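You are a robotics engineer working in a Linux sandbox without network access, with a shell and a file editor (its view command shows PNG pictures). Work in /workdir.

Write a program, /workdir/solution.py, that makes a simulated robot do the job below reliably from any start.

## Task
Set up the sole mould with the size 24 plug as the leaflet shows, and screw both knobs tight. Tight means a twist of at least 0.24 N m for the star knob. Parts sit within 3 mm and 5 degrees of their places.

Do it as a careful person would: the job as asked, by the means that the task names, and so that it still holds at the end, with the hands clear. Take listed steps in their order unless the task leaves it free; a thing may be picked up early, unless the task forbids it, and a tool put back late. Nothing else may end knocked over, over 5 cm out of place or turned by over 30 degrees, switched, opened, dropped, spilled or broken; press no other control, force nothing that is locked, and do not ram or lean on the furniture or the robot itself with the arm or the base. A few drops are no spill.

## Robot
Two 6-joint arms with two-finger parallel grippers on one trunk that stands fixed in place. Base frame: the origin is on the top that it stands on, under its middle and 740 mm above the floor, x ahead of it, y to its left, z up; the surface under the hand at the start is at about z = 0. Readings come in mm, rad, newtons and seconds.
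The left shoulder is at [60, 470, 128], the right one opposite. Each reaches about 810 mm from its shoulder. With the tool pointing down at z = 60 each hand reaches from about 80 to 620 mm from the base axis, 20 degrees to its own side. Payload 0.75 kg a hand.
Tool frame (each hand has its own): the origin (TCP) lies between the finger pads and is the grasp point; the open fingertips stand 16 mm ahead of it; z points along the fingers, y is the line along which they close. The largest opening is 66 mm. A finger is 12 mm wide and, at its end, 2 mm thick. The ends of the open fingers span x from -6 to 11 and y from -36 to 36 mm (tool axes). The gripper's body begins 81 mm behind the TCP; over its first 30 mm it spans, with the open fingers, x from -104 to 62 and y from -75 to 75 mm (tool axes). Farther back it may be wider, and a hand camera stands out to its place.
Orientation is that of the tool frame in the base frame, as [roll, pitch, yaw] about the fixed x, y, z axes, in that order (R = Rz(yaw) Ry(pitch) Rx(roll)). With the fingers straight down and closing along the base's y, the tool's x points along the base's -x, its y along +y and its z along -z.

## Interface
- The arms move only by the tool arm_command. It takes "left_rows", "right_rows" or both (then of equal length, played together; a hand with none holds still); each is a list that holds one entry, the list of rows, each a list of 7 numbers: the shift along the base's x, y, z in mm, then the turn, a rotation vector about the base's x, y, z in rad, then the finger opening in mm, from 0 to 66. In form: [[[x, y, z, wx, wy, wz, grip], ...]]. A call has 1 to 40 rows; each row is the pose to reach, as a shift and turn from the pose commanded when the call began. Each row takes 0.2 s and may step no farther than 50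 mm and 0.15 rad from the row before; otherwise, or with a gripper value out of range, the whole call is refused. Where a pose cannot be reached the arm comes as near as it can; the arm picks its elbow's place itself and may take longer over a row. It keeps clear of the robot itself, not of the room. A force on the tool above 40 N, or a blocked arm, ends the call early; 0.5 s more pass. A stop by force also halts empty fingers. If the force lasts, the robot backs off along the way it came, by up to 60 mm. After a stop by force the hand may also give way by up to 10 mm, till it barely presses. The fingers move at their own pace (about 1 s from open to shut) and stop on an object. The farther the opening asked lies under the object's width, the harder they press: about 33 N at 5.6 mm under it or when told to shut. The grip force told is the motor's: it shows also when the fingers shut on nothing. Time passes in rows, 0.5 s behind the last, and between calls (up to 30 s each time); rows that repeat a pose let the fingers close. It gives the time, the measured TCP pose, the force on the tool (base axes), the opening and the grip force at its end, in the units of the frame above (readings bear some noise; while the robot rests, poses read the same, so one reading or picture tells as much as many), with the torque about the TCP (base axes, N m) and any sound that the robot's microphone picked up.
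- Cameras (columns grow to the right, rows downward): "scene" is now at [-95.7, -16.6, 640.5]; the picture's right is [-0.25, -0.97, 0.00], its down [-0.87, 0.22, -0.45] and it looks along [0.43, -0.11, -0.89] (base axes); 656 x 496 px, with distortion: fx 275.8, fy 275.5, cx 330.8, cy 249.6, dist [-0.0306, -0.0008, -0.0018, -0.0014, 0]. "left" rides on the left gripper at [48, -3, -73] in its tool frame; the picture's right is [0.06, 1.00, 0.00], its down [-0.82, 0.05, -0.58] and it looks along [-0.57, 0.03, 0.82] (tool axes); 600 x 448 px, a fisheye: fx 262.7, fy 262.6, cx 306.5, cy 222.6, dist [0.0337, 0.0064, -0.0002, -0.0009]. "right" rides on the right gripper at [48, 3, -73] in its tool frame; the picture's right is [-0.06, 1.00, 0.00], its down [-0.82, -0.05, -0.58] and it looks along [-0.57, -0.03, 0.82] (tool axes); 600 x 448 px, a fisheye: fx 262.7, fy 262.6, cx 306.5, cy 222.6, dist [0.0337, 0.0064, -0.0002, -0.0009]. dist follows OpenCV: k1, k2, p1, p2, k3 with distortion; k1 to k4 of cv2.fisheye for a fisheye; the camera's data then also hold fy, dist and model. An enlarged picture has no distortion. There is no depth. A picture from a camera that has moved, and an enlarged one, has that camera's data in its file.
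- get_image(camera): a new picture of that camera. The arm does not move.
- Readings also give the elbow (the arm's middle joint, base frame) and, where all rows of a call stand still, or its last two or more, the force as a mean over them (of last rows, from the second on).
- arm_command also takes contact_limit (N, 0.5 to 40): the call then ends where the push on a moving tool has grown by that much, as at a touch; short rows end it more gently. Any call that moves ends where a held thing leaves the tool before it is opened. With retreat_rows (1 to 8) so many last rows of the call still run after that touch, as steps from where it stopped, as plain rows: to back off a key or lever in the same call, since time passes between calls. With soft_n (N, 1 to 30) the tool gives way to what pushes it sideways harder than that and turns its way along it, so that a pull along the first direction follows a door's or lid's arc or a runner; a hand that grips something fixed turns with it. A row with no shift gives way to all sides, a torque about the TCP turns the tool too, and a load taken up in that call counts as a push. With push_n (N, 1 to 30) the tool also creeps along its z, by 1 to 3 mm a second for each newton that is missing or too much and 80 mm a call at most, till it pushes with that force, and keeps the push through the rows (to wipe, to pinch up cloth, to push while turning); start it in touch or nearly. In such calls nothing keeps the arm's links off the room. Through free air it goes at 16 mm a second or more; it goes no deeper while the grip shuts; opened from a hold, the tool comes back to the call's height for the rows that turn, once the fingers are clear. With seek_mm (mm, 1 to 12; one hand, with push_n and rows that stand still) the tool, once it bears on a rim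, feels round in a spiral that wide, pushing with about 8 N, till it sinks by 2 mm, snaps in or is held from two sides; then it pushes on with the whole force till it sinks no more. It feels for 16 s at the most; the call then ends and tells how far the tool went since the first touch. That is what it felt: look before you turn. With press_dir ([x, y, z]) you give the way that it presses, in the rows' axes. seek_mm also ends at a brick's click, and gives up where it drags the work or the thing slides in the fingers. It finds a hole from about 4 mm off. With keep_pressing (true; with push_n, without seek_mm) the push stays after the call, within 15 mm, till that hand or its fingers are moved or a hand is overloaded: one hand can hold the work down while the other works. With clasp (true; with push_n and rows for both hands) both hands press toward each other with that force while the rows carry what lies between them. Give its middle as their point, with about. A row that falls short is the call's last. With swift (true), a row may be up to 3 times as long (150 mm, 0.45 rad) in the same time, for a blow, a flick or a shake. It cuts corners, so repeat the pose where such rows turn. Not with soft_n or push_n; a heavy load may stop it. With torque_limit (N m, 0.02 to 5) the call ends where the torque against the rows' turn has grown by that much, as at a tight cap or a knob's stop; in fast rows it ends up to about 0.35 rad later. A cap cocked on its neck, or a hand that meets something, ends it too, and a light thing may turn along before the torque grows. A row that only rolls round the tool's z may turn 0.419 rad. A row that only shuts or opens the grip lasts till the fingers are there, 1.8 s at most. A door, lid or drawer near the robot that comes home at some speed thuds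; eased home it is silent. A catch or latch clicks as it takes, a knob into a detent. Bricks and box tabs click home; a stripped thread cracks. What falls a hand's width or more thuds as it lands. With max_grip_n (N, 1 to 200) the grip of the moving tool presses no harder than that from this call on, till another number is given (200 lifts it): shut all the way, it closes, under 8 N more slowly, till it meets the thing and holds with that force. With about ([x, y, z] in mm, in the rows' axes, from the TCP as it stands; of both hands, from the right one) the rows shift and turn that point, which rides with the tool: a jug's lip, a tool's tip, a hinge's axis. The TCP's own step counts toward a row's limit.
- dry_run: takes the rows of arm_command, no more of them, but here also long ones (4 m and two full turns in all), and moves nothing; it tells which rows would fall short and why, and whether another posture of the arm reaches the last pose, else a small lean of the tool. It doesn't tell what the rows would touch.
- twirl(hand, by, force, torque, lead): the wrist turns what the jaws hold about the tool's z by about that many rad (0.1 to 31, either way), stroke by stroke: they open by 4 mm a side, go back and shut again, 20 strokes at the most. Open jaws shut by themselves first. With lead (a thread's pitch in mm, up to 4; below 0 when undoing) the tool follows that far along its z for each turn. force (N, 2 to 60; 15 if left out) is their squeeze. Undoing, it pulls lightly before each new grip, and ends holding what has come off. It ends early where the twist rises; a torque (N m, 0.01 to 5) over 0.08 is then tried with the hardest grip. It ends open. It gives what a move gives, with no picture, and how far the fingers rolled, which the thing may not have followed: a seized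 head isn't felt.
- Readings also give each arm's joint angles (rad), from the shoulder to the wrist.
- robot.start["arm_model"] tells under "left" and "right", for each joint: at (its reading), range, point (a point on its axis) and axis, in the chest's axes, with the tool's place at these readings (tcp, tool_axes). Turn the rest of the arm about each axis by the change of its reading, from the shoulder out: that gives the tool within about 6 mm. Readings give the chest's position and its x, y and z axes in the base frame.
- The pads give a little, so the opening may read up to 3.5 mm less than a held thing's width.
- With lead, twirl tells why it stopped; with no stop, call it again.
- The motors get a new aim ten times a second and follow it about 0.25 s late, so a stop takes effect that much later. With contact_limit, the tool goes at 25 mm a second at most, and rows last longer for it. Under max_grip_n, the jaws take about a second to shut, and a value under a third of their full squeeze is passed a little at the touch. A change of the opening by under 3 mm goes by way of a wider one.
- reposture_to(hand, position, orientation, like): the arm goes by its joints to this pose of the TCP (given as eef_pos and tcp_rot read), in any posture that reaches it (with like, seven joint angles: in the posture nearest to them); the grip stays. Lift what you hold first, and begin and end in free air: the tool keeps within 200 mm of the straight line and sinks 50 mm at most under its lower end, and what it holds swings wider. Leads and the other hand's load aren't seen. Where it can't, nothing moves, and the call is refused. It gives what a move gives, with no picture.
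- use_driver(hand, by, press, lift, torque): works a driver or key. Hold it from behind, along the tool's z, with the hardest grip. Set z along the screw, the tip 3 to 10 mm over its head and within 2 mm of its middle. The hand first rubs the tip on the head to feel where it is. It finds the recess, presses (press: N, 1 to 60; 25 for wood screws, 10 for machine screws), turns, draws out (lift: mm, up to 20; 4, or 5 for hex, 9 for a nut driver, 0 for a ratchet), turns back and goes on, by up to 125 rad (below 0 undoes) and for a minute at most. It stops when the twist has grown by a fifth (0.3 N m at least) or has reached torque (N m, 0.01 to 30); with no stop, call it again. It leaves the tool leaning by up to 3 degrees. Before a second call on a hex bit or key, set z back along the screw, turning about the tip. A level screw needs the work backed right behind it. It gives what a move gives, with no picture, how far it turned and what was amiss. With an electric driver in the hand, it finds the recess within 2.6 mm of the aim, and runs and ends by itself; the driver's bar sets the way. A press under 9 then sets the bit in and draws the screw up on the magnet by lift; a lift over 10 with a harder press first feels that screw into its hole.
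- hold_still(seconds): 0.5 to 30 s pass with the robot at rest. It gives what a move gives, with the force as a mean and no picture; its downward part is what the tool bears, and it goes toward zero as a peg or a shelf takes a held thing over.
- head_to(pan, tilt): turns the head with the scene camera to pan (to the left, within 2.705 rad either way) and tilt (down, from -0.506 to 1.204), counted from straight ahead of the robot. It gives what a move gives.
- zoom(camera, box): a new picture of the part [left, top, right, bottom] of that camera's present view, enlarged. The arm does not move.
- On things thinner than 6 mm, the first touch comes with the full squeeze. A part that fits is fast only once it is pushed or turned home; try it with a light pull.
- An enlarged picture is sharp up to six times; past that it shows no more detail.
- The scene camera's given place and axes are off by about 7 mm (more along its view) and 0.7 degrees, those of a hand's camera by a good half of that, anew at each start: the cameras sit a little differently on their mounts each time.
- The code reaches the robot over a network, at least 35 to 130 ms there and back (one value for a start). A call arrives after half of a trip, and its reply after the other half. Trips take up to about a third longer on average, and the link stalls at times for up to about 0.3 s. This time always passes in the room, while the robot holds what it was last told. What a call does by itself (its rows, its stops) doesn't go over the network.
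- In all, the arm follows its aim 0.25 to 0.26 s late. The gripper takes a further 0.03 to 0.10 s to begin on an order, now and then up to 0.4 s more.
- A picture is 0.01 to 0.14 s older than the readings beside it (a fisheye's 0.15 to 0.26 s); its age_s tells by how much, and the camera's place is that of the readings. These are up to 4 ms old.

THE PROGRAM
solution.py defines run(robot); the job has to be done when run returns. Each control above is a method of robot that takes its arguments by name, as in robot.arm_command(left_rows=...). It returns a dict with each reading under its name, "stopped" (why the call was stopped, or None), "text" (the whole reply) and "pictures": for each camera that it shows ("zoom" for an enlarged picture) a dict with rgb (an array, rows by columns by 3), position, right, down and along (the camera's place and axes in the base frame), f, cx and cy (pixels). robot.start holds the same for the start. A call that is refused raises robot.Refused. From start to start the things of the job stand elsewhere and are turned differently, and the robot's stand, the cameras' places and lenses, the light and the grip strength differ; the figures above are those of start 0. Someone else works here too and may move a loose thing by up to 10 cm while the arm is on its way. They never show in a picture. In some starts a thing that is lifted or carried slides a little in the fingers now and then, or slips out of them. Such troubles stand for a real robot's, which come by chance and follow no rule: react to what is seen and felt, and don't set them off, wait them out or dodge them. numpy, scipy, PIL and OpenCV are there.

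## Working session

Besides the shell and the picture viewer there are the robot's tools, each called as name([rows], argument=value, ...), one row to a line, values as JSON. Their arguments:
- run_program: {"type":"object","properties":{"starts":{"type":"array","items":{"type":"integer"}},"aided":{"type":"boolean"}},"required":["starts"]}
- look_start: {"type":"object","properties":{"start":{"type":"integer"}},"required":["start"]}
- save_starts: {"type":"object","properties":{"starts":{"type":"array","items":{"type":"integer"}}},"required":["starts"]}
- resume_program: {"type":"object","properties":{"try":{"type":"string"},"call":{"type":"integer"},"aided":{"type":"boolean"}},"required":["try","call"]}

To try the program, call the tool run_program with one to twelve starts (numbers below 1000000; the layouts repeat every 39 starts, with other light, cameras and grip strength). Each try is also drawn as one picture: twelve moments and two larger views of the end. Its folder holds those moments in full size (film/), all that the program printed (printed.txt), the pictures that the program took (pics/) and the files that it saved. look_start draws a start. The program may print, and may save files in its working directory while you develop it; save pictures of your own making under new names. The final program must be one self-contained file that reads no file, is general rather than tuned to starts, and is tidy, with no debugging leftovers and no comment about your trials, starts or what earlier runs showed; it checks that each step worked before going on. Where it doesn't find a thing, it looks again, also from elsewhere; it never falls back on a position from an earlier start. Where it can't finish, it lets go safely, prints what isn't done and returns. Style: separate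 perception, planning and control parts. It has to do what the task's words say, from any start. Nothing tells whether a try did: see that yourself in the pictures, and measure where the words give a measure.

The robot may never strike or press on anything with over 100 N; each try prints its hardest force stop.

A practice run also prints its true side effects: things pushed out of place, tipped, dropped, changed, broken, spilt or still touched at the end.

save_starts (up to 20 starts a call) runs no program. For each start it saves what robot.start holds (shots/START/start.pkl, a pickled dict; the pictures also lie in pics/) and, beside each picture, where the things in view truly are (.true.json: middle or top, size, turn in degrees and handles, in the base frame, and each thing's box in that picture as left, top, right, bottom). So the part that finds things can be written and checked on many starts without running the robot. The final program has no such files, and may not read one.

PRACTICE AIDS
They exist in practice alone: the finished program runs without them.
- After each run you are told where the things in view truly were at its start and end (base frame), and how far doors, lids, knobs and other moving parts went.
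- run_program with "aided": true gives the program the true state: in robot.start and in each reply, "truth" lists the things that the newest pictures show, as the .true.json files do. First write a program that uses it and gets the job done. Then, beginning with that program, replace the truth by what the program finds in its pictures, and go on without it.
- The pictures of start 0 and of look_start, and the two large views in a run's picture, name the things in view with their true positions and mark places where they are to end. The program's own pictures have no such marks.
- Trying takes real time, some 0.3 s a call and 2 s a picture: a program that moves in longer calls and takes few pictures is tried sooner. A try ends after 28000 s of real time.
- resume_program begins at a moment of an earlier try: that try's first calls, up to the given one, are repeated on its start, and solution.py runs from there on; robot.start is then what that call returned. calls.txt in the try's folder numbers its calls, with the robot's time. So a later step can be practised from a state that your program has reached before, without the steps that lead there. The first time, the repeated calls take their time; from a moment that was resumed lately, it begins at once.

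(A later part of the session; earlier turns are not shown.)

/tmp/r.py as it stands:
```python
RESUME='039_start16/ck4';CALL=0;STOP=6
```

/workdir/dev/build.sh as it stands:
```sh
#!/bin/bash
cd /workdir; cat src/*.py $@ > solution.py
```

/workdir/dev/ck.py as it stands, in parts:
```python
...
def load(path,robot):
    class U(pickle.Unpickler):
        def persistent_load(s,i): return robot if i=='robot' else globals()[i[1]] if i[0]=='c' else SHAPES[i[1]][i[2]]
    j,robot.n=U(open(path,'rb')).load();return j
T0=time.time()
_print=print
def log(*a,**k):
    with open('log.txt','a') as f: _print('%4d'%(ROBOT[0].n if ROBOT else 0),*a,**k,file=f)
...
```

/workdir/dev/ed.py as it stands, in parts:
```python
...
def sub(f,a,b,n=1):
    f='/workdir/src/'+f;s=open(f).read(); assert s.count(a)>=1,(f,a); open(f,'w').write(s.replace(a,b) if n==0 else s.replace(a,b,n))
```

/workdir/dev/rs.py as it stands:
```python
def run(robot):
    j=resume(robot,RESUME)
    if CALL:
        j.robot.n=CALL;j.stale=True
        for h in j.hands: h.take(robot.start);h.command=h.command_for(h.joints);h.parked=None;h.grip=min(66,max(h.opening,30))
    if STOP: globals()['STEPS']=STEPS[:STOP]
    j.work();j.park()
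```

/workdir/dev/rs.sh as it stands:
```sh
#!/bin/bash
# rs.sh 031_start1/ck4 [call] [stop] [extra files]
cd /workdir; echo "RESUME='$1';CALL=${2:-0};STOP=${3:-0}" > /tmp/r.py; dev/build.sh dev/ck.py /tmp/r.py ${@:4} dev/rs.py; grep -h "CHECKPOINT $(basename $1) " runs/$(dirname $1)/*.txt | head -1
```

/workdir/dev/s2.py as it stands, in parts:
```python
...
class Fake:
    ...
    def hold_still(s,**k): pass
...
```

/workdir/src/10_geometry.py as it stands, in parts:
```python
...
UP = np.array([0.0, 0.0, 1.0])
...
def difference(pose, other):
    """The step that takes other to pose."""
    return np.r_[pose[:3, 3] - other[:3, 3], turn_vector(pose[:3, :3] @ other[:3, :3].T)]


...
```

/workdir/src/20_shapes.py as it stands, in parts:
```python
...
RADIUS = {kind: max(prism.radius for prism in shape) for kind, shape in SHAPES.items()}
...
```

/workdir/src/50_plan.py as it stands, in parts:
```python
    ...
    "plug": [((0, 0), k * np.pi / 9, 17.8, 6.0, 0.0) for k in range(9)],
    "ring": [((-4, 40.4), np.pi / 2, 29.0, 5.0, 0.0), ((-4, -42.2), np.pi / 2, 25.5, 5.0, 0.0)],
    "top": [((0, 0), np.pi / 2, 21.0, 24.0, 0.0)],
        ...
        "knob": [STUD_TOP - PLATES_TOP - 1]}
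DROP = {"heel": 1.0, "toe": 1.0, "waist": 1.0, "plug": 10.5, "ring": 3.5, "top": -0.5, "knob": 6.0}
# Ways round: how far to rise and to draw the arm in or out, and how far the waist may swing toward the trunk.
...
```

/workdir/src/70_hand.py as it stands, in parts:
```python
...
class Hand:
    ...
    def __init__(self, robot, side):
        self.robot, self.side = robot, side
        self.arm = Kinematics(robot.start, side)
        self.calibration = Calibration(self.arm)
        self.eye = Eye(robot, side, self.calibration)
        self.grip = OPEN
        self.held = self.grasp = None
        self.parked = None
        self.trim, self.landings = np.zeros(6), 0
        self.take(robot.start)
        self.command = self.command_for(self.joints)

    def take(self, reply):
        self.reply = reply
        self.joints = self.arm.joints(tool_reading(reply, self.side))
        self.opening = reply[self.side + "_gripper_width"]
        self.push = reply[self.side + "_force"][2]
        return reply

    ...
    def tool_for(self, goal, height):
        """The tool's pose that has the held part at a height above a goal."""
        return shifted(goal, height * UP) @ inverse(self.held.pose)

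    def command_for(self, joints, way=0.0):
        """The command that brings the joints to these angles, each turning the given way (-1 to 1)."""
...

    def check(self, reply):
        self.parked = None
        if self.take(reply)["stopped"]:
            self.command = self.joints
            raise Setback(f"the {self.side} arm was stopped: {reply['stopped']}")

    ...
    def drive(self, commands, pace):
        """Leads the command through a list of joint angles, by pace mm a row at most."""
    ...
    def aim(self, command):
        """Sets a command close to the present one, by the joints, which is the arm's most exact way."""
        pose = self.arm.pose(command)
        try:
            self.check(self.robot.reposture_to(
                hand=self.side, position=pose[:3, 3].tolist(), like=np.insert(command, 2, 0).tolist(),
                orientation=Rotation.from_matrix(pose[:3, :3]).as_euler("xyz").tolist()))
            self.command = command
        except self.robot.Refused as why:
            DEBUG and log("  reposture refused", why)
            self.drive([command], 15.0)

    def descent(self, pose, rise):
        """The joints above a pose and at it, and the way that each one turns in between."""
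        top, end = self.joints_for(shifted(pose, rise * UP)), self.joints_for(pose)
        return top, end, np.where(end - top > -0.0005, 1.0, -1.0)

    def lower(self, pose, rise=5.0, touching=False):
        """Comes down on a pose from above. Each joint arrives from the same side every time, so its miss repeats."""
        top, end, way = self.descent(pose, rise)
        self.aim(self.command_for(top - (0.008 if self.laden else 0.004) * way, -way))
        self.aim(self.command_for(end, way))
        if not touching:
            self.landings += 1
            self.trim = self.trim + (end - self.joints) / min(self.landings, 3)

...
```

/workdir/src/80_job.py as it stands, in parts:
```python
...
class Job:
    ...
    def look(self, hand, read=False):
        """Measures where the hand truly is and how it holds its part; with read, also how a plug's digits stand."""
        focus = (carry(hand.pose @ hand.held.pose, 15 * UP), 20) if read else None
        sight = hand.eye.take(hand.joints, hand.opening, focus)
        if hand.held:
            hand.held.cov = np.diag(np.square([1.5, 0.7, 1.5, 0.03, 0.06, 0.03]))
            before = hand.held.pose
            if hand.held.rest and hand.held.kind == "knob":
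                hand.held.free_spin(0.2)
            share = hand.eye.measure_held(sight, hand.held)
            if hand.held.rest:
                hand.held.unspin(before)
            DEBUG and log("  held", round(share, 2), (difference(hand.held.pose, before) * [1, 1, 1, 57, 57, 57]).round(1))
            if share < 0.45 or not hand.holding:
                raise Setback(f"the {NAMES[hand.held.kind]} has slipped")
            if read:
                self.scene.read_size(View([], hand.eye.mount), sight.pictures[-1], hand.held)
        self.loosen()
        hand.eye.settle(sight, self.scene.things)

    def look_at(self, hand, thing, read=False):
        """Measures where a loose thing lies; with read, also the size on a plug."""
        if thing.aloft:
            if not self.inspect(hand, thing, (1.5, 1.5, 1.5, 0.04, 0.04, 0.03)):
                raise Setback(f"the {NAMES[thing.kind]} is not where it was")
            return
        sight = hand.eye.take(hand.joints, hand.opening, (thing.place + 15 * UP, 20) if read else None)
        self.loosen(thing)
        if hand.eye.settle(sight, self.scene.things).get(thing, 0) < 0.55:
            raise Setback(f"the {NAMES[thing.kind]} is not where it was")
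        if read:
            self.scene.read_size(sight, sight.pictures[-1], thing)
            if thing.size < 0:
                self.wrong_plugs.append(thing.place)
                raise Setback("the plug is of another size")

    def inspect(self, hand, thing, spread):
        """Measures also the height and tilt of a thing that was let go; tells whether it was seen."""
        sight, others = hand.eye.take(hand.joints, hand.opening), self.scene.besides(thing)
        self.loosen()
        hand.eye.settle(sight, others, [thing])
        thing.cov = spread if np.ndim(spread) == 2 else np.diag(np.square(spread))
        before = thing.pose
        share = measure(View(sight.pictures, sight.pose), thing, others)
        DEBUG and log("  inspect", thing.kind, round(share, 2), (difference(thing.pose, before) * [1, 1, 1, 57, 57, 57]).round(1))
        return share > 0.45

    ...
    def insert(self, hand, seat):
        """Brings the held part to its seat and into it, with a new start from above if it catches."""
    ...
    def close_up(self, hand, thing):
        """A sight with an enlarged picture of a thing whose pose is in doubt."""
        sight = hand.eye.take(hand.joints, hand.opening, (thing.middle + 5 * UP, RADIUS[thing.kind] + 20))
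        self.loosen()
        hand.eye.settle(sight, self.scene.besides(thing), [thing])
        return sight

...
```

View /tmp/a.png

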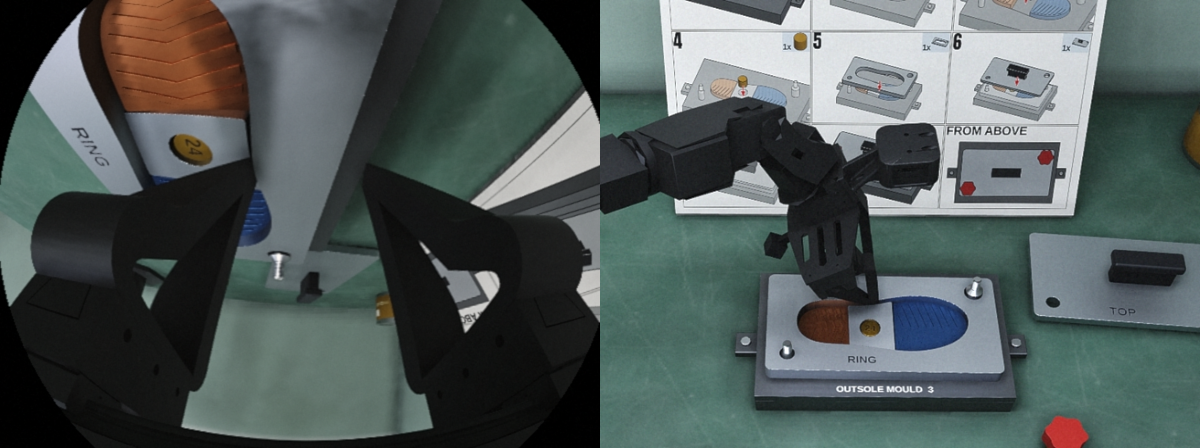

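```bash
cd /workdir && for r in runs/039_* runs/035_*; do echo -n "$r "; awk '/MOVE ring/{f=1;m=$0} /Done: ring/{f=0;print m} f&&/rim|  down|  at /{print}' $r/log.txt | cut -c1-100; done | head -120
```

```text
runs/039_start10  244   at [-0.7 -0.8 -0.2  0.1  0.1 -0.5]
 272   rim 34.2 low 28.1 high 28.3 [-3.4 -1.6 28.2  0.   0.1 -0.5] -3.9
 279   rim 8.4 low 10.0 high 25.1 [ 0.2 -1.  17.6  1.8 -4.6  0.2] 9.9
 281   rim 8.4 low 0.2 high 7.4 [-0.5  0.4  3.8  0.1  3.6 -0. ] -3.8
 281   down [-0.5  0.4  3.8  0.1  3.6 -0. ] -3.8
 236 MOVE ring left 0.46 -0.3 0.0 0.0 True [429. 185.  -0.] [364. -71.]
runs/039_start12  252   at [-0.3 -0.7  0.4 -0.1  0.   0. ]
 273   rim 34.2 low 26.9 high 27.4 [-2.  -0.6 27.2 -0.   0.2  0.1] -3.6
 278   rim 8.4 low 4.3 high 5.4 [-0.4  0.1  4.8  0.2  0.2  0.2] -3.1
 278   down [-0.4  0.1  4.8  0.2  0.2  0.2] -3.1
 244 MOVE ring left 0.0 0 0.0 0.0 True [320. 414.  -0.] [362.  18.]
runs/039_start13  224   at [-0.7 -1.  -0.  -0.4  0.2  0.2]
 258   rim 34.2 low 26.6 high 27.8 [-0.7  0.2 27.2  0.2 -0.2  0.1] -4.3
 265   rim 8.4 low 16.0 high 18.7 [ 0.5 -0.9 17.4 -0.3  0.9 -0. ] 7.4
 267   rim 8.4 low 1.3 high 7.7 [-0.   0.2  4.5  1.5 -0.5  0.1] -5.0
 268   down [ 0.6  0.3  3.1 -0.1  0.2 -0. ] -4.5
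 216 MOVE ring left 0.91 -0.45 0.0 0.0 True [551. 294.  -0.] [367. -66.]
runs/039_start14  205   at [ 0.6 -0.2  0.5  0.  -0.2  0.1]
 235   rim 34.2 low 29.0 high 29.8 [-2.8 -1.  29.4 -0.1  0.2 -0.4] -3.4
 243   rim 8.4 low 5.0 high 10.8 [ 0.1  0.1  7.9  1.4 -0.3  0.2] -4.0
 245   rim 8.4 low 2.1 high 5.1 [-0.1  0.4  3.6  0.6  0.5  0.3] -2.3
 245   down [-0.1  0.4  3.6  0.6  0.5  0.3] -2.3
 197 MOVE ring left 0.51 0.3 0.0 0.0 True [408. 197.  -0.] [370. -58.]
runs/039_start15  277   at [-0.1 -0.1  0.  -0.1  0.  -0. ]
 303   rim 34.2 low 27.7 high 28.3 [-3.  -2.4 28.  -0.1  0.1 -0.4] -4.1
 308   rim 8.4 low 4.2 high 4.6 [ 0.  -0.7  4.4  0.   0.2  0.1] -2.0
 308   down [ 0.  -0.7  4.4  0.   0.2  0.1] -2.0
 268 MOVE ring left 0.53 0.3 0.0 0.0 True [506. 312.   0.] [364. -10.]
runs/039_start16  216   at [ 0.6 -0.1 -0.3 -0.1  0.   0.2]
 245   rim 34.2 low 16.9 high 35.4 [-2.7 -0.4 26.1  4.8  0.6  0.7] -2.3
 294   at [-0.4 -0.2 -0.2  0.2 -0.  -0.2]
 317   rim 34.2 low 18.5 high 22.3 [-2.5  0.7 20.4  1.   0.1 -0. ] -2.0
 321   rim 8.4 low 2.2 high 10.1 [-0.4 -0.4  6.2 -2.   0.2 -0.1] -3.3
 323   rim 8.4 low 4.3 high 4.9 [-0.6 -0.6  4.6  0.1  0.1  0. ] 0.7
 323   down [-0.6 -0.6  4.6  0.1  0.1  0. ] 0.7
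 285 MOVE ring right 0.05 0 0.0 0.0 True [202.  76.   0.] [364. -75.]
runs/039_start17  217   at [-0.2 -0.8 -0.2 -0.1 -0.1 -0.1]
 241   rim 34.2 low 12.9 high 34.1 [-1.3 -0.2 23.5  5.7  0.3  0.8] -2.6
 256   rim 34.2 low 22.8 high 25.6 [-2.5  0.1 24.2  0.6  0.4 -0. ] -3.8
 262   rim 8.4 low 0.2 high 8.2 [0.4 0.5 4.2 2.1 0.2 0.2] -3.2
 264   rim 8.4 low 0.6 high 5.7 [ 0.2  0.4  3.2  1.2  0.4 -0.1] -1.8
 264   down [ 0.2  0.4  3.2  1.2  0.4 -0.1] -1.8
 209 MOVE ring left 0.0 0 0.0 0.0 True [449. 307.  -0.] [364.  32.]
runs/039_start18 runs/039_start19  244   at [-1.3 -0.5  0.2 -0.   0.3 -0. ]
 266   rim 34.2 low 26.9 high 27.7 [-2.6 -1.2 27.3 -0.1  0.3 -0.1] -3.0
 271   rim 8.4 low 5.6 high 5.9 [-0.4  0.4  5.8 -0.1  0.1 -0.1] -3.5
 271   down [-0.4  0.4  5.8 -0.1  0.1 -0.1] -3.5
 236 MOVE ring left 0.22 -0.15 0.0 0.0 True [427. 245.  -0.] [368. -18.]
runs/039_start20  232   at [-0.4 -0.3 -0.3  0.2  0.   0.1]
 263   at [-1.  -1.4 -0.2 -0.1  0.2 -0.4]
 293   rim 34.2 low 17.2 high 35.0 [-2.5 -0.  26.1  4.5  0.8  0.5] -4.0
 308   rim 34.2 low 25.8 high 27.4 [-2.8 -1.6 26.6  0.2  0.4 -0.3] -3.8
 314   rim 8.4 low 0.4 high 7.1 [-0.   0.7  3.7  1.8  0.   0.4] -3.1
 314   down [-0.   0.7  3.7  1.8  0.   0.4] -3.1
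 255 MOVE ring left 0.48 -0.3 0.0 0.0 True [337. 319.   0.] [368. -62.]
runs/035_start0  210   at [-0.6 -0.5  0.1  0.  -0.  -0.1]
 236   rim 34.2 low 23.4 high 25.9 [-3.8  0.7 24.7  0.6  0.1 -0.5] -3.4
 243   rim 8.4 low 2.6 high 3.6 [-0.4 -0.6  3.1  0.3 -0.   0. ] -0.2
 243   down [-0.4 -0.6  3.1  0.3 -0.   0. ] -0.2
 202 MOVE ring left 0.57 -0.3 True [440. 274.  -0.] [270. -63.]
runs/035_start2 runs/035_start3  234   at [ 0.1 -0.8  0.8 -0.   0.  -0.1]
 288   at [-0.8  0.   0.4  0.1 -0.   0.3]
 309   rim 34.2 low 26.5 high 27.5 [-1.3 -1.1 27.   0.1  0.3 -0.1] -3.6
 314   rim 8.4 low 3.0 high 3.3 [-0.2  0.2  3.1 -0.   0.1  0.1] -2.8
 314   down [-0.2  0.2  3.1 -0.   0.1  0.1] -2.8
 280 MOVE ring left 0.09 0 True [153. 151.   0.] [308. -22.]
runs/035_start5 runs/035_start6  244   at [-0.6 -1.  -0.1 -0.2  0.1  0.1]
 273   rim 34.2 low 17.3 high 26.4 [-2.7 -0.6 21.9  2.3  0.3  0.3] -1.5
 277   rim 8.4 low 3.3 high 8.5 [-0.7 -0.4  5.9 -1.4  0.1  0.1] -3.3
 279   rim 8.4 low 2.6 high 5.4 [-0.6 -0.2  4.  -0.6  0.3 -0.1] -2.5
 279   down [-0.6 -0.2  4.  -0.6  0.3 -0.1] -2.5
 236 MOVE ring left 0.0 0 True [461. 412.   0.] [316.  30.]
runs/035_start7  250   at [ 0.5 -0.8 -0.1  0.1  0.  -0.2]
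 272   rim 34.2 low 18.0 high 24.1 [-2.1  0.3 21.   1.5  0.4  0.6] -3.5
 278   rim 8.4 low 6.0 high 6.8 [-0.4  0.5  6.4  0.1  0.3  0. ] -3.0
 278   down [-0.4  0.5  6.4  0.1  0.3  0. ] -3.0
 242 MOVE ring left 0.0 0 True [382. 407.   0.] [375.  33.]
runs/035_start8 runs/035_start9 
```

```bash
cd /workdir && cat dev/ed.py && mkdir -p bak/src043 && cp src/*.py bak/src043/ && python3 - <<'E'
import sys;sys.path.insert(0,'dev')
from ed import *
H='src/70_hand.py';J='src/80_job.py'
sub(H,'''        self.parked = None
        self.trim, self.landings''','''        self.parked, self.rested = None, False
        self.trim, self.landings''')
sub(H,'''    def check(self, reply):
        self.parked = None
''','''    def rest(self):
        """Waits till the arm, which follows its command late, has come to rest."""
        if not self.rested:
            self.take(self.robot.hold_still(seconds=0.5))
            self.rested = True

    def see(self, focus=None):
        """The hand's pictures are older than its readings, so they are taken at rest."""
        self.rest()
        return self.eye.take(self.joints, self.opening, focus)

    def check(self, reply):
        self.parked, self.rested = None, False
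''')
sub(H,'''            self.drive([command], 15.0)

''','''            self.drive([command], 15.0)
        self.rest()

''')
sub(J,'hand.eye.take(hand.joints, hand.opening, focus)','hand.see(focus)')
sub(J,'hand.eye.take(hand.joints, hand.opening, (thing.place + 15 * UP, 20) if read else None)','hand.see((thing.place + 15 * UP, 20) if read else None)')
sub(J,'hand.eye.take(hand.joints, hand.opening), self','hand.see(), self')
sub(J,'hand.eye.take(hand.joints, hand.opening, (thing.middle + 5 * UP, RADIUS[thing.kind] + 20))','hand.see((thing.middle + 5 * UP, RADIUS[thing.kind] + 20))')
sub('src/50_plan.py','''    "ring": [((-4, 40.4), np.pi / 2, 29.0, 5.0, 0.0), ((-4, -42.2), np.pi / 2, 25.5, 5.0, 0.0)],''','''    "ring": [((-4, 40.4), np.pi / 2, 29.0, 6.2, 0.0), ((-4, -42.2), np.pi / 2, 25.5, 6.2, 0.0)],''')
sub('src/50_plan.py','"ring": 3.5, "top"','"ring": 5.0, "top"')
sub('dev/ck.py',"    return j\n\n_look","    for h in j.hands: h.__dict__.setdefault('rested',False)\n    return j\n\n_look")
E
grep -n "eye.take\|find_mount" src/*.py; dev/rs.sh 039_start16/ck3 0 6
```

```text
def between(f,a,b,new):
    f="/workdir/src/"+f;s=open(f).read();i=s.index(a);j=s.index(b,i) if b else len(s);open(f,"w").write(s[:i]+new+s[j:])
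def sub(f,a,b,n=1):
    f='/workdir/src/'+f;s=open(f).read(); assert s.count(a)>=1,(f,a); open(f,'w').write(s.replace(a,b) if n==0 else s.replace(a,b,n))
src/35_fingers.py:58:def find_mount(pictures, nominal, opening):
src/45_eye.py:30:    def find_mount(self, opening):
src/45_eye.py:35:        mount, share = find_mount([picture], self.nominal, opening)
src/80_job.py:77:            if hand.eye.mount is not None or hand.eye.find_mount(hand.opening):
src/80_job.py:91:        sight = hand.eye.take(hand.joints, hand.opening, focus)
src/80_job.py:114:        sight = hand.eye.take(hand.joints, hand.opening, (thing.place + 15 * UP, 20) if read else None)
src/80_job.py:126:        sight, others = hand.eye.take(hand.joints, hand.opening), self.scene.besides(thing)
src/80_job.py:307:        sight = hand.eye.take(hand.joints, hand.opening, (thing.middle + 5 * UP, RADIUS[thing.kind] + 20))
 163 CHECKPOINT ck3 163 200.3 real 349Traceback (most recent call last):
  File "<stdin>", line 4, in <module>
  File "/workdir/dev/ed.py", line 4, in sub
    f='/workdir/src/'+f;s=open(f).read(); assert s.count(a)>=1,(f,a); open(f,'w').write(s.replace(a,b) if n==0 else s.replace(a,b,n))
                          ~~~~^^^
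FileNotFoundError: [Errno 2] No such file or directory: '/workdir/src/src/70_hand.py'
```

```bash
cd /workdir && python3 - <<'E'
import sys;sys.path.insert(0,'dev')
from ed import *
H='70_hand.py';J='80_job.py'
sub(H,'''        self.parked = None
        self.trim, self.landings''','''        self.parked, self.rested = None, False
        self.trim, self.landings''')
sub(H,'''    def check(self, reply):
        self.parked = None
''','''    def rest(self):
        """Waits till the arm, which follows its command late, has come to rest."""
        if not self.rested:
            self.take(self.robot.hold_still(seconds=0.5))
            self.rested = True

    def see(self, focus=None):
        """The hand's pictures are older than its readings, so they are taken at rest."""
        self.rest()
        return self.eye.take(self.joints, self.opening, focus)

    def check(self, reply):
        self.parked, self.rested = None, False
''')
sub(H,'''            self.drive([command], 15.0)

''','''            self.drive([command], 15.0)
        self.rest()

''')
sub(J,'hand.eye.take(hand.joints, hand.opening, focus)','hand.see(focus)')
sub(J,'hand.eye.take(hand.joints, hand.opening, (thing.place + 15 * UP, 20) if read else None)','hand.see((thing.place + 15 * UP, 20) if read else None)')
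sub(J,'hand.eye.take(hand.joints, hand.opening), self','hand.see(), self')
sub(J,'hand.eye.take(hand.joints, hand.opening, (thing.middle + 5 * UP, RADIUS[thing.kind] + 20))','hand.see((thing.middle + 5 * UP, RADIUS[thing.kind] + 20))')
sub('50_plan.py','''    "ring": [((-4, 40.4), np.pi / 2, 29.0, 5.0, 0.0), ((-4, -42.2), np.pi / 2, 25.5, 5.0, 0.0)],''','''    "ring": [((-4, 40.4), np.pi / 2, 29.0, 6.2, 0.0), ((-4, -42.2), np.pi / 2, 25.5, 6.2, 0.0)],''')
sub('50_plan.py','"ring": 3.5, "top"','"ring": 5.0, "top"')
sub('../dev/ck.py',"    return j\n\n_look","    for h in j.hands: h.__dict__.setdefault('rested',False)\n    return j\n\n_look")
E
dev/rs.sh 039_start16/ck3 0 6
```

```text
 163 CHECKPOINT ck3 163 200.3 real 349
```

resume_program(try="039_start16", call=163, aided=true)

```text
start 16: the program ran to its end; ended at 428 s after 206 calls; force stops 0; side effects: none; picture: runs/044_start16/film.png
truly, at the start (base frame, mm): heel insert middle [441.0, 110.0, 8.0], turned -90.0 degrees; waist insert middle [176.0, -87.0, 8.0], turned 112.0 degrees; toe insert middle [219.0, 408.0, 8.0], turned 113.0 degrees; size plug middle [248.0, -61.0, 8.0], turned -157.0 degrees; ring plate middle [459.0, 284.0, 7.0], turned -110.0 degrees; top plate middle [396.0, -382.0, 22.0], turned 92.0 degrees; star knob middle [466.0, -19.0, 14.0], turned 102.0 degrees; star knob middle [297.0, -258.0, 14.0], turned -176.0 degrees; mould leaflet middle [604.0, -124.0, 133.0], turned -90.0 degrees; size plug middle [255.0, -380.0, 8.0], turned -90.0 degrees; size plug middle [310.0, -410.0, 8.0], turned -90.0 degrees
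truly, at the end (base frame, mm): heel insert middle [364.0, -16.0, 26.0], turned -90.0 degrees; waist insert middle [363.0, -61.0, 26.0], turned -90.0 degrees; toe insert middle [364.0, -114.0, 26.0], turned -90.0 degrees; size plug middle [364.0, -60.0, 26.0], turned -89.0 degrees; ring plate middle [365.0, -69.0, 33.0], turned -90.0 degrees; top plate middle [365.0, -69.0, 59.0], turned -90.0 degrees; star knob middle [466.0, -19.0, 14.0], turned 102.0 degrees; star knob middle [297.0, -258.0, 14.0], turned -176.0 degrees; size plug middle [310.0, -410.0, 8.0], turned -90.0 degrees; size plug middle [255.0, -380.0, 8.0], turned -90.0 degrees; sealed wax tin middle [645.0, -470.0, 30.0], turned -78.0 degrees
```

```bash
cd /workdir && grep -E "MOVE|TRUE|hover|descend|rim|down| at |sits|Setb|\{" runs/044_start16/log.txt | cut -c1-95 | head -120
```

```text
 168 MOVE plug right 0.0 0 0.0 0.0 True [246. -66.  -0.] [363. -64.]
 176 {23: (0.71, -0.8), 24: (0.91, -0.9), 25: (0.7, -5.0)}
 182   at [-0.7  0.6  0.2 -0.   0.1  0. ]
 186     TRUE size  [247. -61.  65.] mine-true [-1.2 -5.  -0.4] yaw -157.0 -157.3
 190     TRUE size  [363. -61.  91.] mine-true [-1.1 -5.2 -0.8] yaw -90.0 -90.0
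 194 {23: (0.68, 2.3), 24: (0.89, -0.8), 25: (0.66, -3.2)}
 194     TRUE size  [364. -59.  51.] mine-true [-1.5 -4.8 -0.3] yaw -90.0 -90.4
 199     TRUE size  [364. -60.  45.] mine-true [-1.3 -4.9 -1.9] yaw -89.0 -89.9
 199   hover [ 0.2 -0.5 -1.6 -0.3 -0.8  0.3] [ 1.  0.  3.  2. -2.  1.]
 203   hover [-0.3 -0.1 -0.4 -0.1  0.1 -0.2] [ 1. -0.  4.  2. -2. -1.]
 208     TRUE size  [364. -60.  45.] mine-true [-1.3 -4.9 -1.4] yaw -89.0 -90.2
 208   hover [ 0.1 -0.5 -1.1  0.  -0.1 -0.1] [ 1. -0.  2.  1. -0. -1.]
 213     TRUE size  [364. -59.  39.] mine-true [-1.  -5.4 -0.7] yaw -89.0 -90.1
 213   rim 15.7 low 12.6 high 13.1 [ 0.5  0.1 12.8 -0.2 -1.4  0. ] 1.4
 215   down [-0.5 -0.6 11.2  0.   0.1  0.1] 2.3
 220 {23: (0.74, 2.3), 24: (0.9, 0.3), 25: (0.71, -0.5)}
 226 MOVE ring left 0.47 -0.3 0.0 0.0 True [459. 279.  -0.] [364. -75.]
 239   at [ 0.4 -0.3  0.2  0.1 -0.2 -0.2]
 243     TRUE ring  [464. 295.  66.] mine-true [-0.7 -6.1 -0.6] yaw -109.0 -109.4
 248     TRUE ring  [362. -58. 120.] mine-true [-1.4 -4.3  0.5] yaw -90.0 -89.8
 251     TRUE ring  [365. -70.  84.] mine-true [-0.6 -4.3 -0.5] yaw -90.0 -90.1
 256     TRUE ring  [361. -69.  75.] mine-true [-0.5 -4.8 -0.5] yaw -90.0 -89.9
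 256   hover [-3.5  1.1 -8.2  1.   1.   0.2] [-1. -9. -4. -3. -1. -4.]
 260   hover [ 0.5  0.4 -6.5  0.5  0.2  0.1] [ -1. -15.  -3.  -2.  -0.  -4.]
 265     TRUE ring  [364. -70.  79.] mine-true [-0.4 -4.8 -0.2] yaw -90.0 -90.3
 265   hover [-0.3  0.  -4.   0.8  0.2 -0.1] [ -1. -18.  -1.  -2.  -2.  -4.]
 270     TRUE ring  [364. -69.  73.] mine-true [-0.8 -5.   0.2] yaw -90.0 -89.9
 270   hover [-0.7  0.9 -9.6  1.1  0.3  0.2] [ -2. -22.  -2.   0.  -1.  -6.]
 275     TRUE ring  [365. -70.  75.] mine-true [-1.3 -4.7  0.1] yaw -90.0 -90.2
 275   hover [-0.2  0.1 -7.7  0.8  0.3 -0.1] [ -2. -27.  -0.   0.  -2.  -5.]
 277     descend 37.7 [ 0.   1.  32.2  0.6  0.1 -0. ] -5.3
 279     descend 33.0 [ 0.3  0.4 32.8  0.4  0.  -0.1] -4.8
 281     descend 28.2 [-0.1  0.5 28.9  0.3 -0.   0. ] -4.5
 282     TRUE ring  [365. -70.  62.] mine-true [-1.5 -4.5 -0.6] yaw -90.0 -90.0
 282   rim 34.2 low 28.0 high 29.6 [-0.3  0.3 28.8  0.3 -0.2  0.1] -4.5
 284     descend 22.9 [-0.3  0.1 25.2  0.1 -0.3  0.2] -4.9
 286     descend 16.9 [-1.1 -1.8 22.3 -0.5 -0.2  0.2] -5.1
 288     descend 11.0 [ 0.1 -1.7 18.5 -0.9 -0.5 -0.2] -1.0
 290     descend 5.0 [-0.2 -2.5 17.5 -1.  -0.7 -0.8] 4.5
 292     descend 5.0 [-0.2 -2.4 17.4 -1.  -0.7 -0.8] 5.1
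 294     descend 5.0 [-0.2 -2.4 17.4 -1.  -0.9 -0.8] 3.6
 295     TRUE ring  [365. -71.  51.] mine-true [-0.9 -4.7 -0.8] yaw -90.0 -90.0
 295   rim 8.4 low 14.9 high 20.5 [ 0.4 -0.9 17.7  0.8 -1.5  0.1] 3.6
 298     TRUE ring  [365. -70.  43.] mine-true [-1.  -4.3 -0.5] yaw -90.0 -90.3
 298   rim 8.4 low 6.1 high 13.9 [ 0.1  0.7 10.   2.   0.3 -0.2] -7.6
 299   down [ 0.2  0.3  4.3  0.1 -0.1 -0.3] -7.5
 303   sits ring 0.1 0.4 [-0.2  0.7  0.3 -0.   0.1 -0. ]
 308 MOVE top right 0.0 0 0.0 0.0 True [ 394. -387.    0.] [364. -75.]
 321   at [-0.   0.5  1.2 -0.1  0.2  0. ]
 325     TRUE top p [ 397. -381.   83.] mine-true [-1.7 -4.4 -0.6] yaw 93.0 92.5
 330     TRUE top p [300. -70. 108.] mine-true [-0.5 -4.8 -0.1] yaw -90.0 -89.9
 333     TRUE top p [367. -69. 107.] mine-true [-1.2 -4.9 -0.5] yaw -90.0 -89.6
 338     TRUE top p [363. -69.  97.] mine-true [-0.3 -5.2 -0.7] yaw -90.0 -90.0
 338   hover [-1.2  0.5 -0.5 -0.1  0.1  0.1] [-4. -3.  2.  4.  4. -7.]
 342   hover [-0.2 -0.  -1.1  0.2  0.3  0.1] [-2. -3. -1.  1.  6. -4.]
 347     TRUE top p [364. -69.  97.] mine-true [-0.4 -5.7 -0. ] yaw -90.0 -90.0
 347   hover [-0.4  0.1  0.2  0.1  0.3  0.1] [-2. -3. -0. -1.  5. -3.]
 349     descend 33.5 [-0.   0.1 33.9  0.   0.2 -0.1] -3.9
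 351     descend 28.0 [ 0.1  0.1 27.5 -0.1  0.2 -0. ] -3.6
 353     descend 22.4 [ 0.1  0.3 22.8  0.   0.2 -0. ] -3.1
 355     descend 16.9 [-0.2 -0.1 16.7 -0.1  0.2 -0.1] -3.5
 356     TRUE top p [364. -69.  75.] mine-true [-0.4 -5.6 -0.3] yaw -90.0 -90.2
 356   rim 22.9 low 16.3 high 17.2 [-0.4  0.1 16.8 -0.1  0.3 -0.1] -3.5
 358     descend 11.0 [-0.2  0.4 11.6 -0.   0.3 -0.2] -2.7
 360     descend 5.3 [-0.1  0.4  5.3 -0.   0.2 -0.2] -3.5
 362     descend -0.5 [ 0.1  0.2  0.3 -0.   0.1 -0.2] 2.8
 363     TRUE top p [365. -69.  59.] mine-true [-1.  -5.1 -0.6] yaw -90.0 -90.2
 363   rim 3.1 low 0.2 high 0.8 [ 0.   0.6  0.5 -0.   0.2 -0.1] 2.8
 363   down [ 0.   0.6  0.5 -0.   0.2 -0.1] 2.8
 367   sits top 0.1 0.6 [ 0.1  0.6  0.3 -0.1  0.1 -0.1]
```

```bash
cd /workdir && grep -h CHECKPOINT runs/044_start16/log.txt; cat > /tmp/x1.py <<'E'
def hov(j,hand,seat,height):
    hand.trim*=0
    pose=hand.tool_for(seat,height+8)
    def rep(t): log('EXP',t,(difference(hand.pose,pose)*[1,1,1,57,57,57]).round(1),((hand.joints-end)*1000).round())
    top,end,way=hand.descent(pose,5.0)
    for k in range(4):
        hand.aim(hand.command_for(top-0.008*way,-way));hand.aim(hand.command_for(end,way));rep('jump')
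    for pace in (3.0,1.5):
      for k in range(4):
        hand.aim(hand.command_for(top-0.008*way,-way));hand.drive([hand.command_for(end-0.001*way,way)],pace);hand.rest();rep('  ramp%.1f'%pace);hand.aim(hand.command_for(end,way));rep('  +aim')
    for k in range(3):
        hand.aim(hand.command_for(top-0.008*way,-way))
        for s in (1,0.66,0.33,0): hand.aim(hand.command_for(end+(top-0.008*way-end)*s,way));rep('steps %.1f'%s)
    # slow descents by rows
    for k in range(2):
        hand.aim(hand.command_for(hand.descent(pose,30.0)[0],-way));hand.drive([hand.command_for(hand.descent(pose,24.0)[0],way)],2.0)
        for h in (18,12,6,0):
            hand.drive([hand.command_for(hand.descent(pose,h+0.01)[0],way)],1.5);hand.rest();rep('rows %d'%h)
    raise SystemExit
Job.hover=hov
E
dev/rs.sh 044_start16/ck4 0 6 /tmp/x1.py
```

```text
 220 CHECKPOINT ck4 220 260.6 real 166
 303 CHECKPOINT ck5 303 356.8 real 244
 367 CHECKPOINT ck6 367 424.1 real 299
 220 CHECKPOINT ck4 220 260.6 real 166
```

resume_program(try="044_start16", call=220, aided=true)

```text
start 16: the program ran to its end; ended at 463 s after 147 calls; force stops 0; side effects: mould ring is still touched; mould ring does not stay where it was left; picture: runs/045_start16/film.png
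truly, at the start (base frame, mm): heel insert middle [441.0, 110.0, 8.0], turned -90.0 degrees; waist insert middle [176.0, -87.0, 8.0], turned 112.0 degrees; toe insert middle [219.0, 408.0, 8.0], turned 113.0 degrees; size plug middle [248.0, -61.0, 8.0], turned -157.0 degrees; ring plate middle [459.0, 284.0, 7.0], turned -110.0 degrees; top plate middle [396.0, -382.0, 22.0], turned 92.0 degrees; star knob middle [466.0, -19.0, 14.0], turned 102.0 degrees; star knob middle [297.0, -258.0, 14.0], turned -176.0 degrees; mould leaflet middle [604.0, -124.0, 133.0], turned -90.0 degrees; size plug middle [255.0, -380.0, 8.0], turned -90.0 degrees; size plug middle [310.0, -410.0, 8.0], turned -90.0 degrees
truly, at the end (base frame, mm): heel insert middle [365.0, -15.0, 26.0], turned -90.0 degrees; waist insert middle [363.0, -61.0, 26.0], turned -90.0 degrees; toe insert middle [364.0, -115.0, 26.0], turned -90.0 degrees; size plug middle [364.0, -60.0, 26.0], turned -89.0 degrees; ring plate middle [364.0, -69.0, 85.0], turned -89.0 degrees; top plate middle [396.0, -382.0, 22.0], turned 92.0 degrees; star knob middle [297.0, -258.0, 14.0], turned -176.0 degrees; mould leaflet middle [604.0, -124.0, 133.0], turned -90.0 degrees; size plug middle [310.0, -410.0, 8.0], turned -90.0 degrees; size plug middle [255.0, -380.0, 8.0], turned -90.0 degrees; sealed wax tin middle [645.0, -470.0, 30.0], turned -78.0 degrees
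```

```bash
cd /workdir && grep -E "EXP" runs/045_start16/log.txt | cut -c1-125 | head -120
```

```text
 255 EXP jump [-1.3  0.9 -8.8  0.7  0.4  0.1] [ 2.  9. 10. -1. -5.  2.]
 259 EXP jump [-1.3  0.6 -6.2  0.4  0.5  0.4] [ 1.  5. 10.  2. -6.  7.]
 263 EXP jump [-0.8  0.4 -4.5  0.2  0.3  0.1] [ 0.  3.  9.  2. -6.  0.]
 267 EXP jump [-0.8  0.3 -3.2  0.3  0.3  0.1] [1. 5. 1. 0. 1. 3.]
 271 EXP   ramp3.0 [-0.3  1.6 -4.4  0.4  0.1  0.3] [ 0. -1. 15. -3. -9.  5.]
 273 EXP   +aim [-0.8  1.1 -5.9  0.5  0.2  0.4] [ 1.  4. 12. -3. -6.  7.]
 277 EXP   ramp3.0 [ 0.2  0.9 -3.   0.2  0.2  0.2] [-1.  2.  6.  1. -2.  3.]
 279 EXP   +aim [ 0.1  1.1 -5.5  0.5  0.4  0.2] [-1.  6.  5.  2. -2.  2.]
 283 EXP   ramp3.0 [-0.2  0.8 -2.5  0.2 -0.   0.3] [ 1. -0.  8. -4. -5.  6.]
 285 EXP   +aim [-0.7  0.8 -4.6  0.5  0.1  0.3] [ 2.  3.  8. -4. -4.  7.]
 289 EXP   ramp3.0 [ 0.6  0.8 -1.7  0.1  0.2  0.5] [-1. -0.  6. -0. -4.  7.]
 291 EXP   +aim [-0.9  0.7 -5.1  0.3  0.3  0.2] [ 1.  3. 10.  1. -6.  3.]
 295 EXP   ramp1.5 [-2.1  1.1 -5.5  0.7  0.7 -0.1] [ 1.  8.  1.  4.  8. -1.]
 297 EXP   +aim [-2.   1.  -5.8  0.7  0.7 -0. ] [1. 9. 1. 4. 7. 2.]
 301 EXP   ramp1.5 [ 0.1  0.9 -4.9  0.2  0.2  0.4] [ -0.   2.  12.  -1. -10.   5.]
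 303 EXP   +aim [-0.2  0.9 -5.4  0.2  0.2  0.4] [  0.   1.  15.  -1. -12.   5.]
 307 EXP   ramp1.5 [ 0.6  1.5 -1.4  0.1  0.1  0.5] [-2. -3. 10. -1. -5.  7.]
 309 EXP   +aim [-0.6  0.8 -5.   0.5  0.2  0.2] [ 1.  5.  7. -2. -3.  4.]
 313 EXP   ramp1.5 [ 0.6  1.8 -3.2  0.4  0.2  0.4] [-2.  0.  9. -1. -3.  5.]
 315 EXP   +aim [-1.4  0.5 -5.2  0.3  0.3 -0.1] [ 1.  4.  9.  3. -5. -1.]
 319 EXP steps 1.0 [ 5.5  2.8  8.8  0.1 -0.3  1.1] [ -8.  -5. -21.  -9.  23.  16.]
 321 EXP steps 0.7 [ 3.4  2.   5.1  0.1 -0.2  1. ] [-4. -5. -9. -9. 11. 16.]
 323 EXP steps 0.3 [ 2.1  1.6 -0.2  0.4  0.2  0.6] [-4.  4. -7. -2. 10.  9.]
 325 EXP steps 0.0 [ 0.1  0.7 -4.2  0.4  0.3  0.6] [-0.  4.  5. -1. -3. 10.]
 329 EXP steps 1.0 [5.3 3.3 4.6 0.5 0.  0.9] [ -9.   2. -20.  -7.  24.  12.]
 331 EXP steps 0.7 [ 3.2  2.2 -0.4  0.5  0.   0.8] [-4.  3. -6. -7.  9. 12.]
 333 EXP steps 0.3 [ 1.7  1.7 -1.8  0.4  0.   0.4] [-2.  2.  1. -5.  3.  6.]
 335 EXP steps 0.0 [-1.7  0.3 -5.7  0.3  0.6  0. ] [ 0.  6.  7.  7. -3. -1.]
 339 EXP steps 1.0 [5.4 2.8 2.6 0.4 0.1 1. ] [ -9.   3. -16.  -5.  18.  12.]
 341 EXP steps 0.7 [ 3.3  2.5 -0.6  0.5  0.2  0.6] [-6.  4. -7. -3. 11.  7.]
 343 EXP steps 0.3 [ 1.4  1.7 -3.9  0.5  0.3  0.5] [-3.  6.  1. -2.  2.  7.]
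 345 EXP steps 0.0 [-0.6  0.7 -5.3  0.4  0.3  0.2] [ 0.  5.  7.  1. -4.  3.]
 350 EXP rows 18 [-1.6  0.4 11.6  0.5  0.5  0.4] [  2.   2. -43.  -2.  51.  19.]
 352 EXP rows 12 [-1.2 -0.3  7.3  0.2  0.3  0.4] [  2.   1. -27.  -2.  30.  15.]
 354 EXP rows 6 [-1.7  1.1 -1.2  0.5  0.4  0.3] [ 2.  1. -0. -1.  9.  9.]
 356 EXP rows 0 [-1.3  0.5 -5.5  0.5  0.3  0.5] [ 2.  4.  9. -2. -6. 10.]
 361 EXP rows 18 [-0.6  0.2 15.9  0.4  0.2  0.2] [  1.   1. -56.  -5.  61.  15.]
 363 EXP rows 12 [-0.8  0.4  6.4  0.4  0.2  0.3] [  1.   2. -26.  -4.  31.  13.]
 365 EXP rows 6 [-0.8  0.5  2.2  0.5  0.2  0.4] [  2.   3. -14.  -5.  18.  12.]
 367 EXP rows 0 [-0.8  0.4 -4.4  0.5  0.1  0.3] [ 2.  5.  5. -4. -2.  7.]
```

```bash
cd /workdir && python3 - <<'E'
import sys;sys.path.insert(0,'dev')
from ed import *
H='70_hand.py';J='80_job.py'
sub(H,'''        self.aim(self.command_for(top - (0.008 if self.laden else 0.004) * way, -way))
''','''        self.aim(self.command_for(top - (0.012 if self.laden else 0.004) * way, -way))
        if self.laden:
            self.drive([self.command_for(end - 0.001 * way, way)], 3.0)
''')
E
dev/rs.sh 044_start16/ck4 0 5
```

```text
 220 CHECKPOINT ck4 220 260.6 real 166
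```

resume_program(try="044_start16", call=220, aided=true)

```text
start 16: the program ran to its end; ended at 363 s after 80 calls; force stops 0; side effects: none; picture: runs/046_start16/film.png
truly, at the start (base frame, mm): heel insert middle [441.0, 110.0, 8.0], turned -90.0 degrees; waist insert middle [176.0, -87.0, 8.0], turned 112.0 degrees; toe insert middle [219.0, 408.0, 8.0], turned 113.0 degrees; size plug middle [248.0, -61.0, 8.0], turned -157.0 degrees; ring plate middle [459.0, 284.0, 7.0], turned -110.0 degrees; top plate middle [396.0, -382.0, 22.0], turned 92.0 degrees; star knob middle [466.0, -19.0, 14.0], turned 102.0 degrees; star knob middle [297.0, -258.0, 14.0], turned -176.0 degrees; mould leaflet middle [604.0, -124.0, 133.0], turned -90.0 degrees; size plug middle [255.0, -380.0, 8.0], turned -90.0 degrees; size plug middle [310.0, -410.0, 8.0], turned -90.0 degrees
truly, at the end (base frame, mm): heel insert middle [364.0, -16.0, 26.0], turned -90.0 degrees; waist insert middle [363.0, -61.0, 26.0], turned -90.0 degrees; toe insert middle [364.0, -114.0, 26.0], turned -90.0 degrees; size plug middle [364.0, -60.0, 26.0], turned -89.0 degrees; ring plate middle [365.0, -70.0, 33.0], turned -90.0 degrees; top plate middle [396.0, -382.0, 22.0], turned 92.0 degrees; star knob middle [466.0, -19.0, 14.0], turned 102.0 degrees; star knob middle [297.0, -258.0, 14.0], turned -176.0 degrees; size plug middle [310.0, -410.0, 8.0], turned -90.0 degrees; size plug middle [255.0, -380.0, 8.0], turned -90.0 degrees; sealed wax tin middle [645.0, -470.0, 30.0], turned -78.0 degrees
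```

```bash
cd /workdir && grep -E "MOVE|hover|descend|rim|down| at |sits|Setb|\{" runs/046_start16/log.txt | cut -c1-95 | head -120
```

```text
 226 MOVE ring left 0.47 -0.3 0.0 0.0 True [459. 279.  -0.] [364. -75.]
 239   at [ 0.1 -0.9  0.2 -0.1 -0.  -0.1]
 256   hover [-2.6  2.3 -6.   1.   0.8  0.5] [ -2.  -0. -11.   4.   6. -11.]
 261   hover [ 0.3 -0.4 -0.  -0.1  0.2 -0.3] [ -1.  -1. -10.  -1.   4.  -6.]
 267   hover [ 0.8  0.5 -1.4  0.6 -0.   0.1] [ -0.  -2. -10.  -0.   4.  -6.]
 269     descend 43.7 [-0.5 -0.8 43.3  0.   0.2  0.2] -3.7
 271     descend 38.5 [-0.7 -0.8 39.5  0.   0.  -0.1] -3.8
 273     descend 33.4 [-0.2 -0.6 33.4  0.2 -0.  -0.3] -4.1
 275     descend 28.2 [-0.  -1.1 30.2  0.  -0.1 -0.3] -3.9
 277     descend 28.2 [-0.5 -0.6 28.   0.2 -0.1 -0.4] -3.9
 278   rim 34.2 low 27.0 high 28.5 [-0.5 -0.4 27.7  0.4  0.1 -0.3] -3.9
 280     descend 22.1 [-0.8 -1.3 23.4 -0.   0.1 -0.3] -4.0
 282     descend 16.4 [ 0.2 -1.1 18.1 -0.2  0.  -0.2] -1.2
 284     descend 10.7 [-0.1 -2.2 17.  -0.3 -0.5 -1.1] 3.9
 286     descend 5.0 [-0.6 -3.3 14.2 -0.5 -0.8 -1.2] 6.9
 288     descend 5.0 [-0.9 -3.3 13.7 -0.7 -0.7 -1.3] 7.7
 290     descend 5.0 [-1.  -3.4 13.4 -0.7 -0.7 -1.3] 7.5
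 291   rim 8.4 low 7.3 high 28.2 [ 0.4 -0.4 17.7  2.6 -6.1  0.1] 7.5
 294   rim 8.4 low -0.2 high 5.2 [-0.4  0.3  2.5 -0.1  2.7 -0.3] -0.7
 294   down [-0.4  0.3  2.5 -0.1  2.7 -0.3] -0.7
 298   sits ring 0.1 0.4 [-0.2  0.4  0.2 -0.1 -0.1 -0.2]
```

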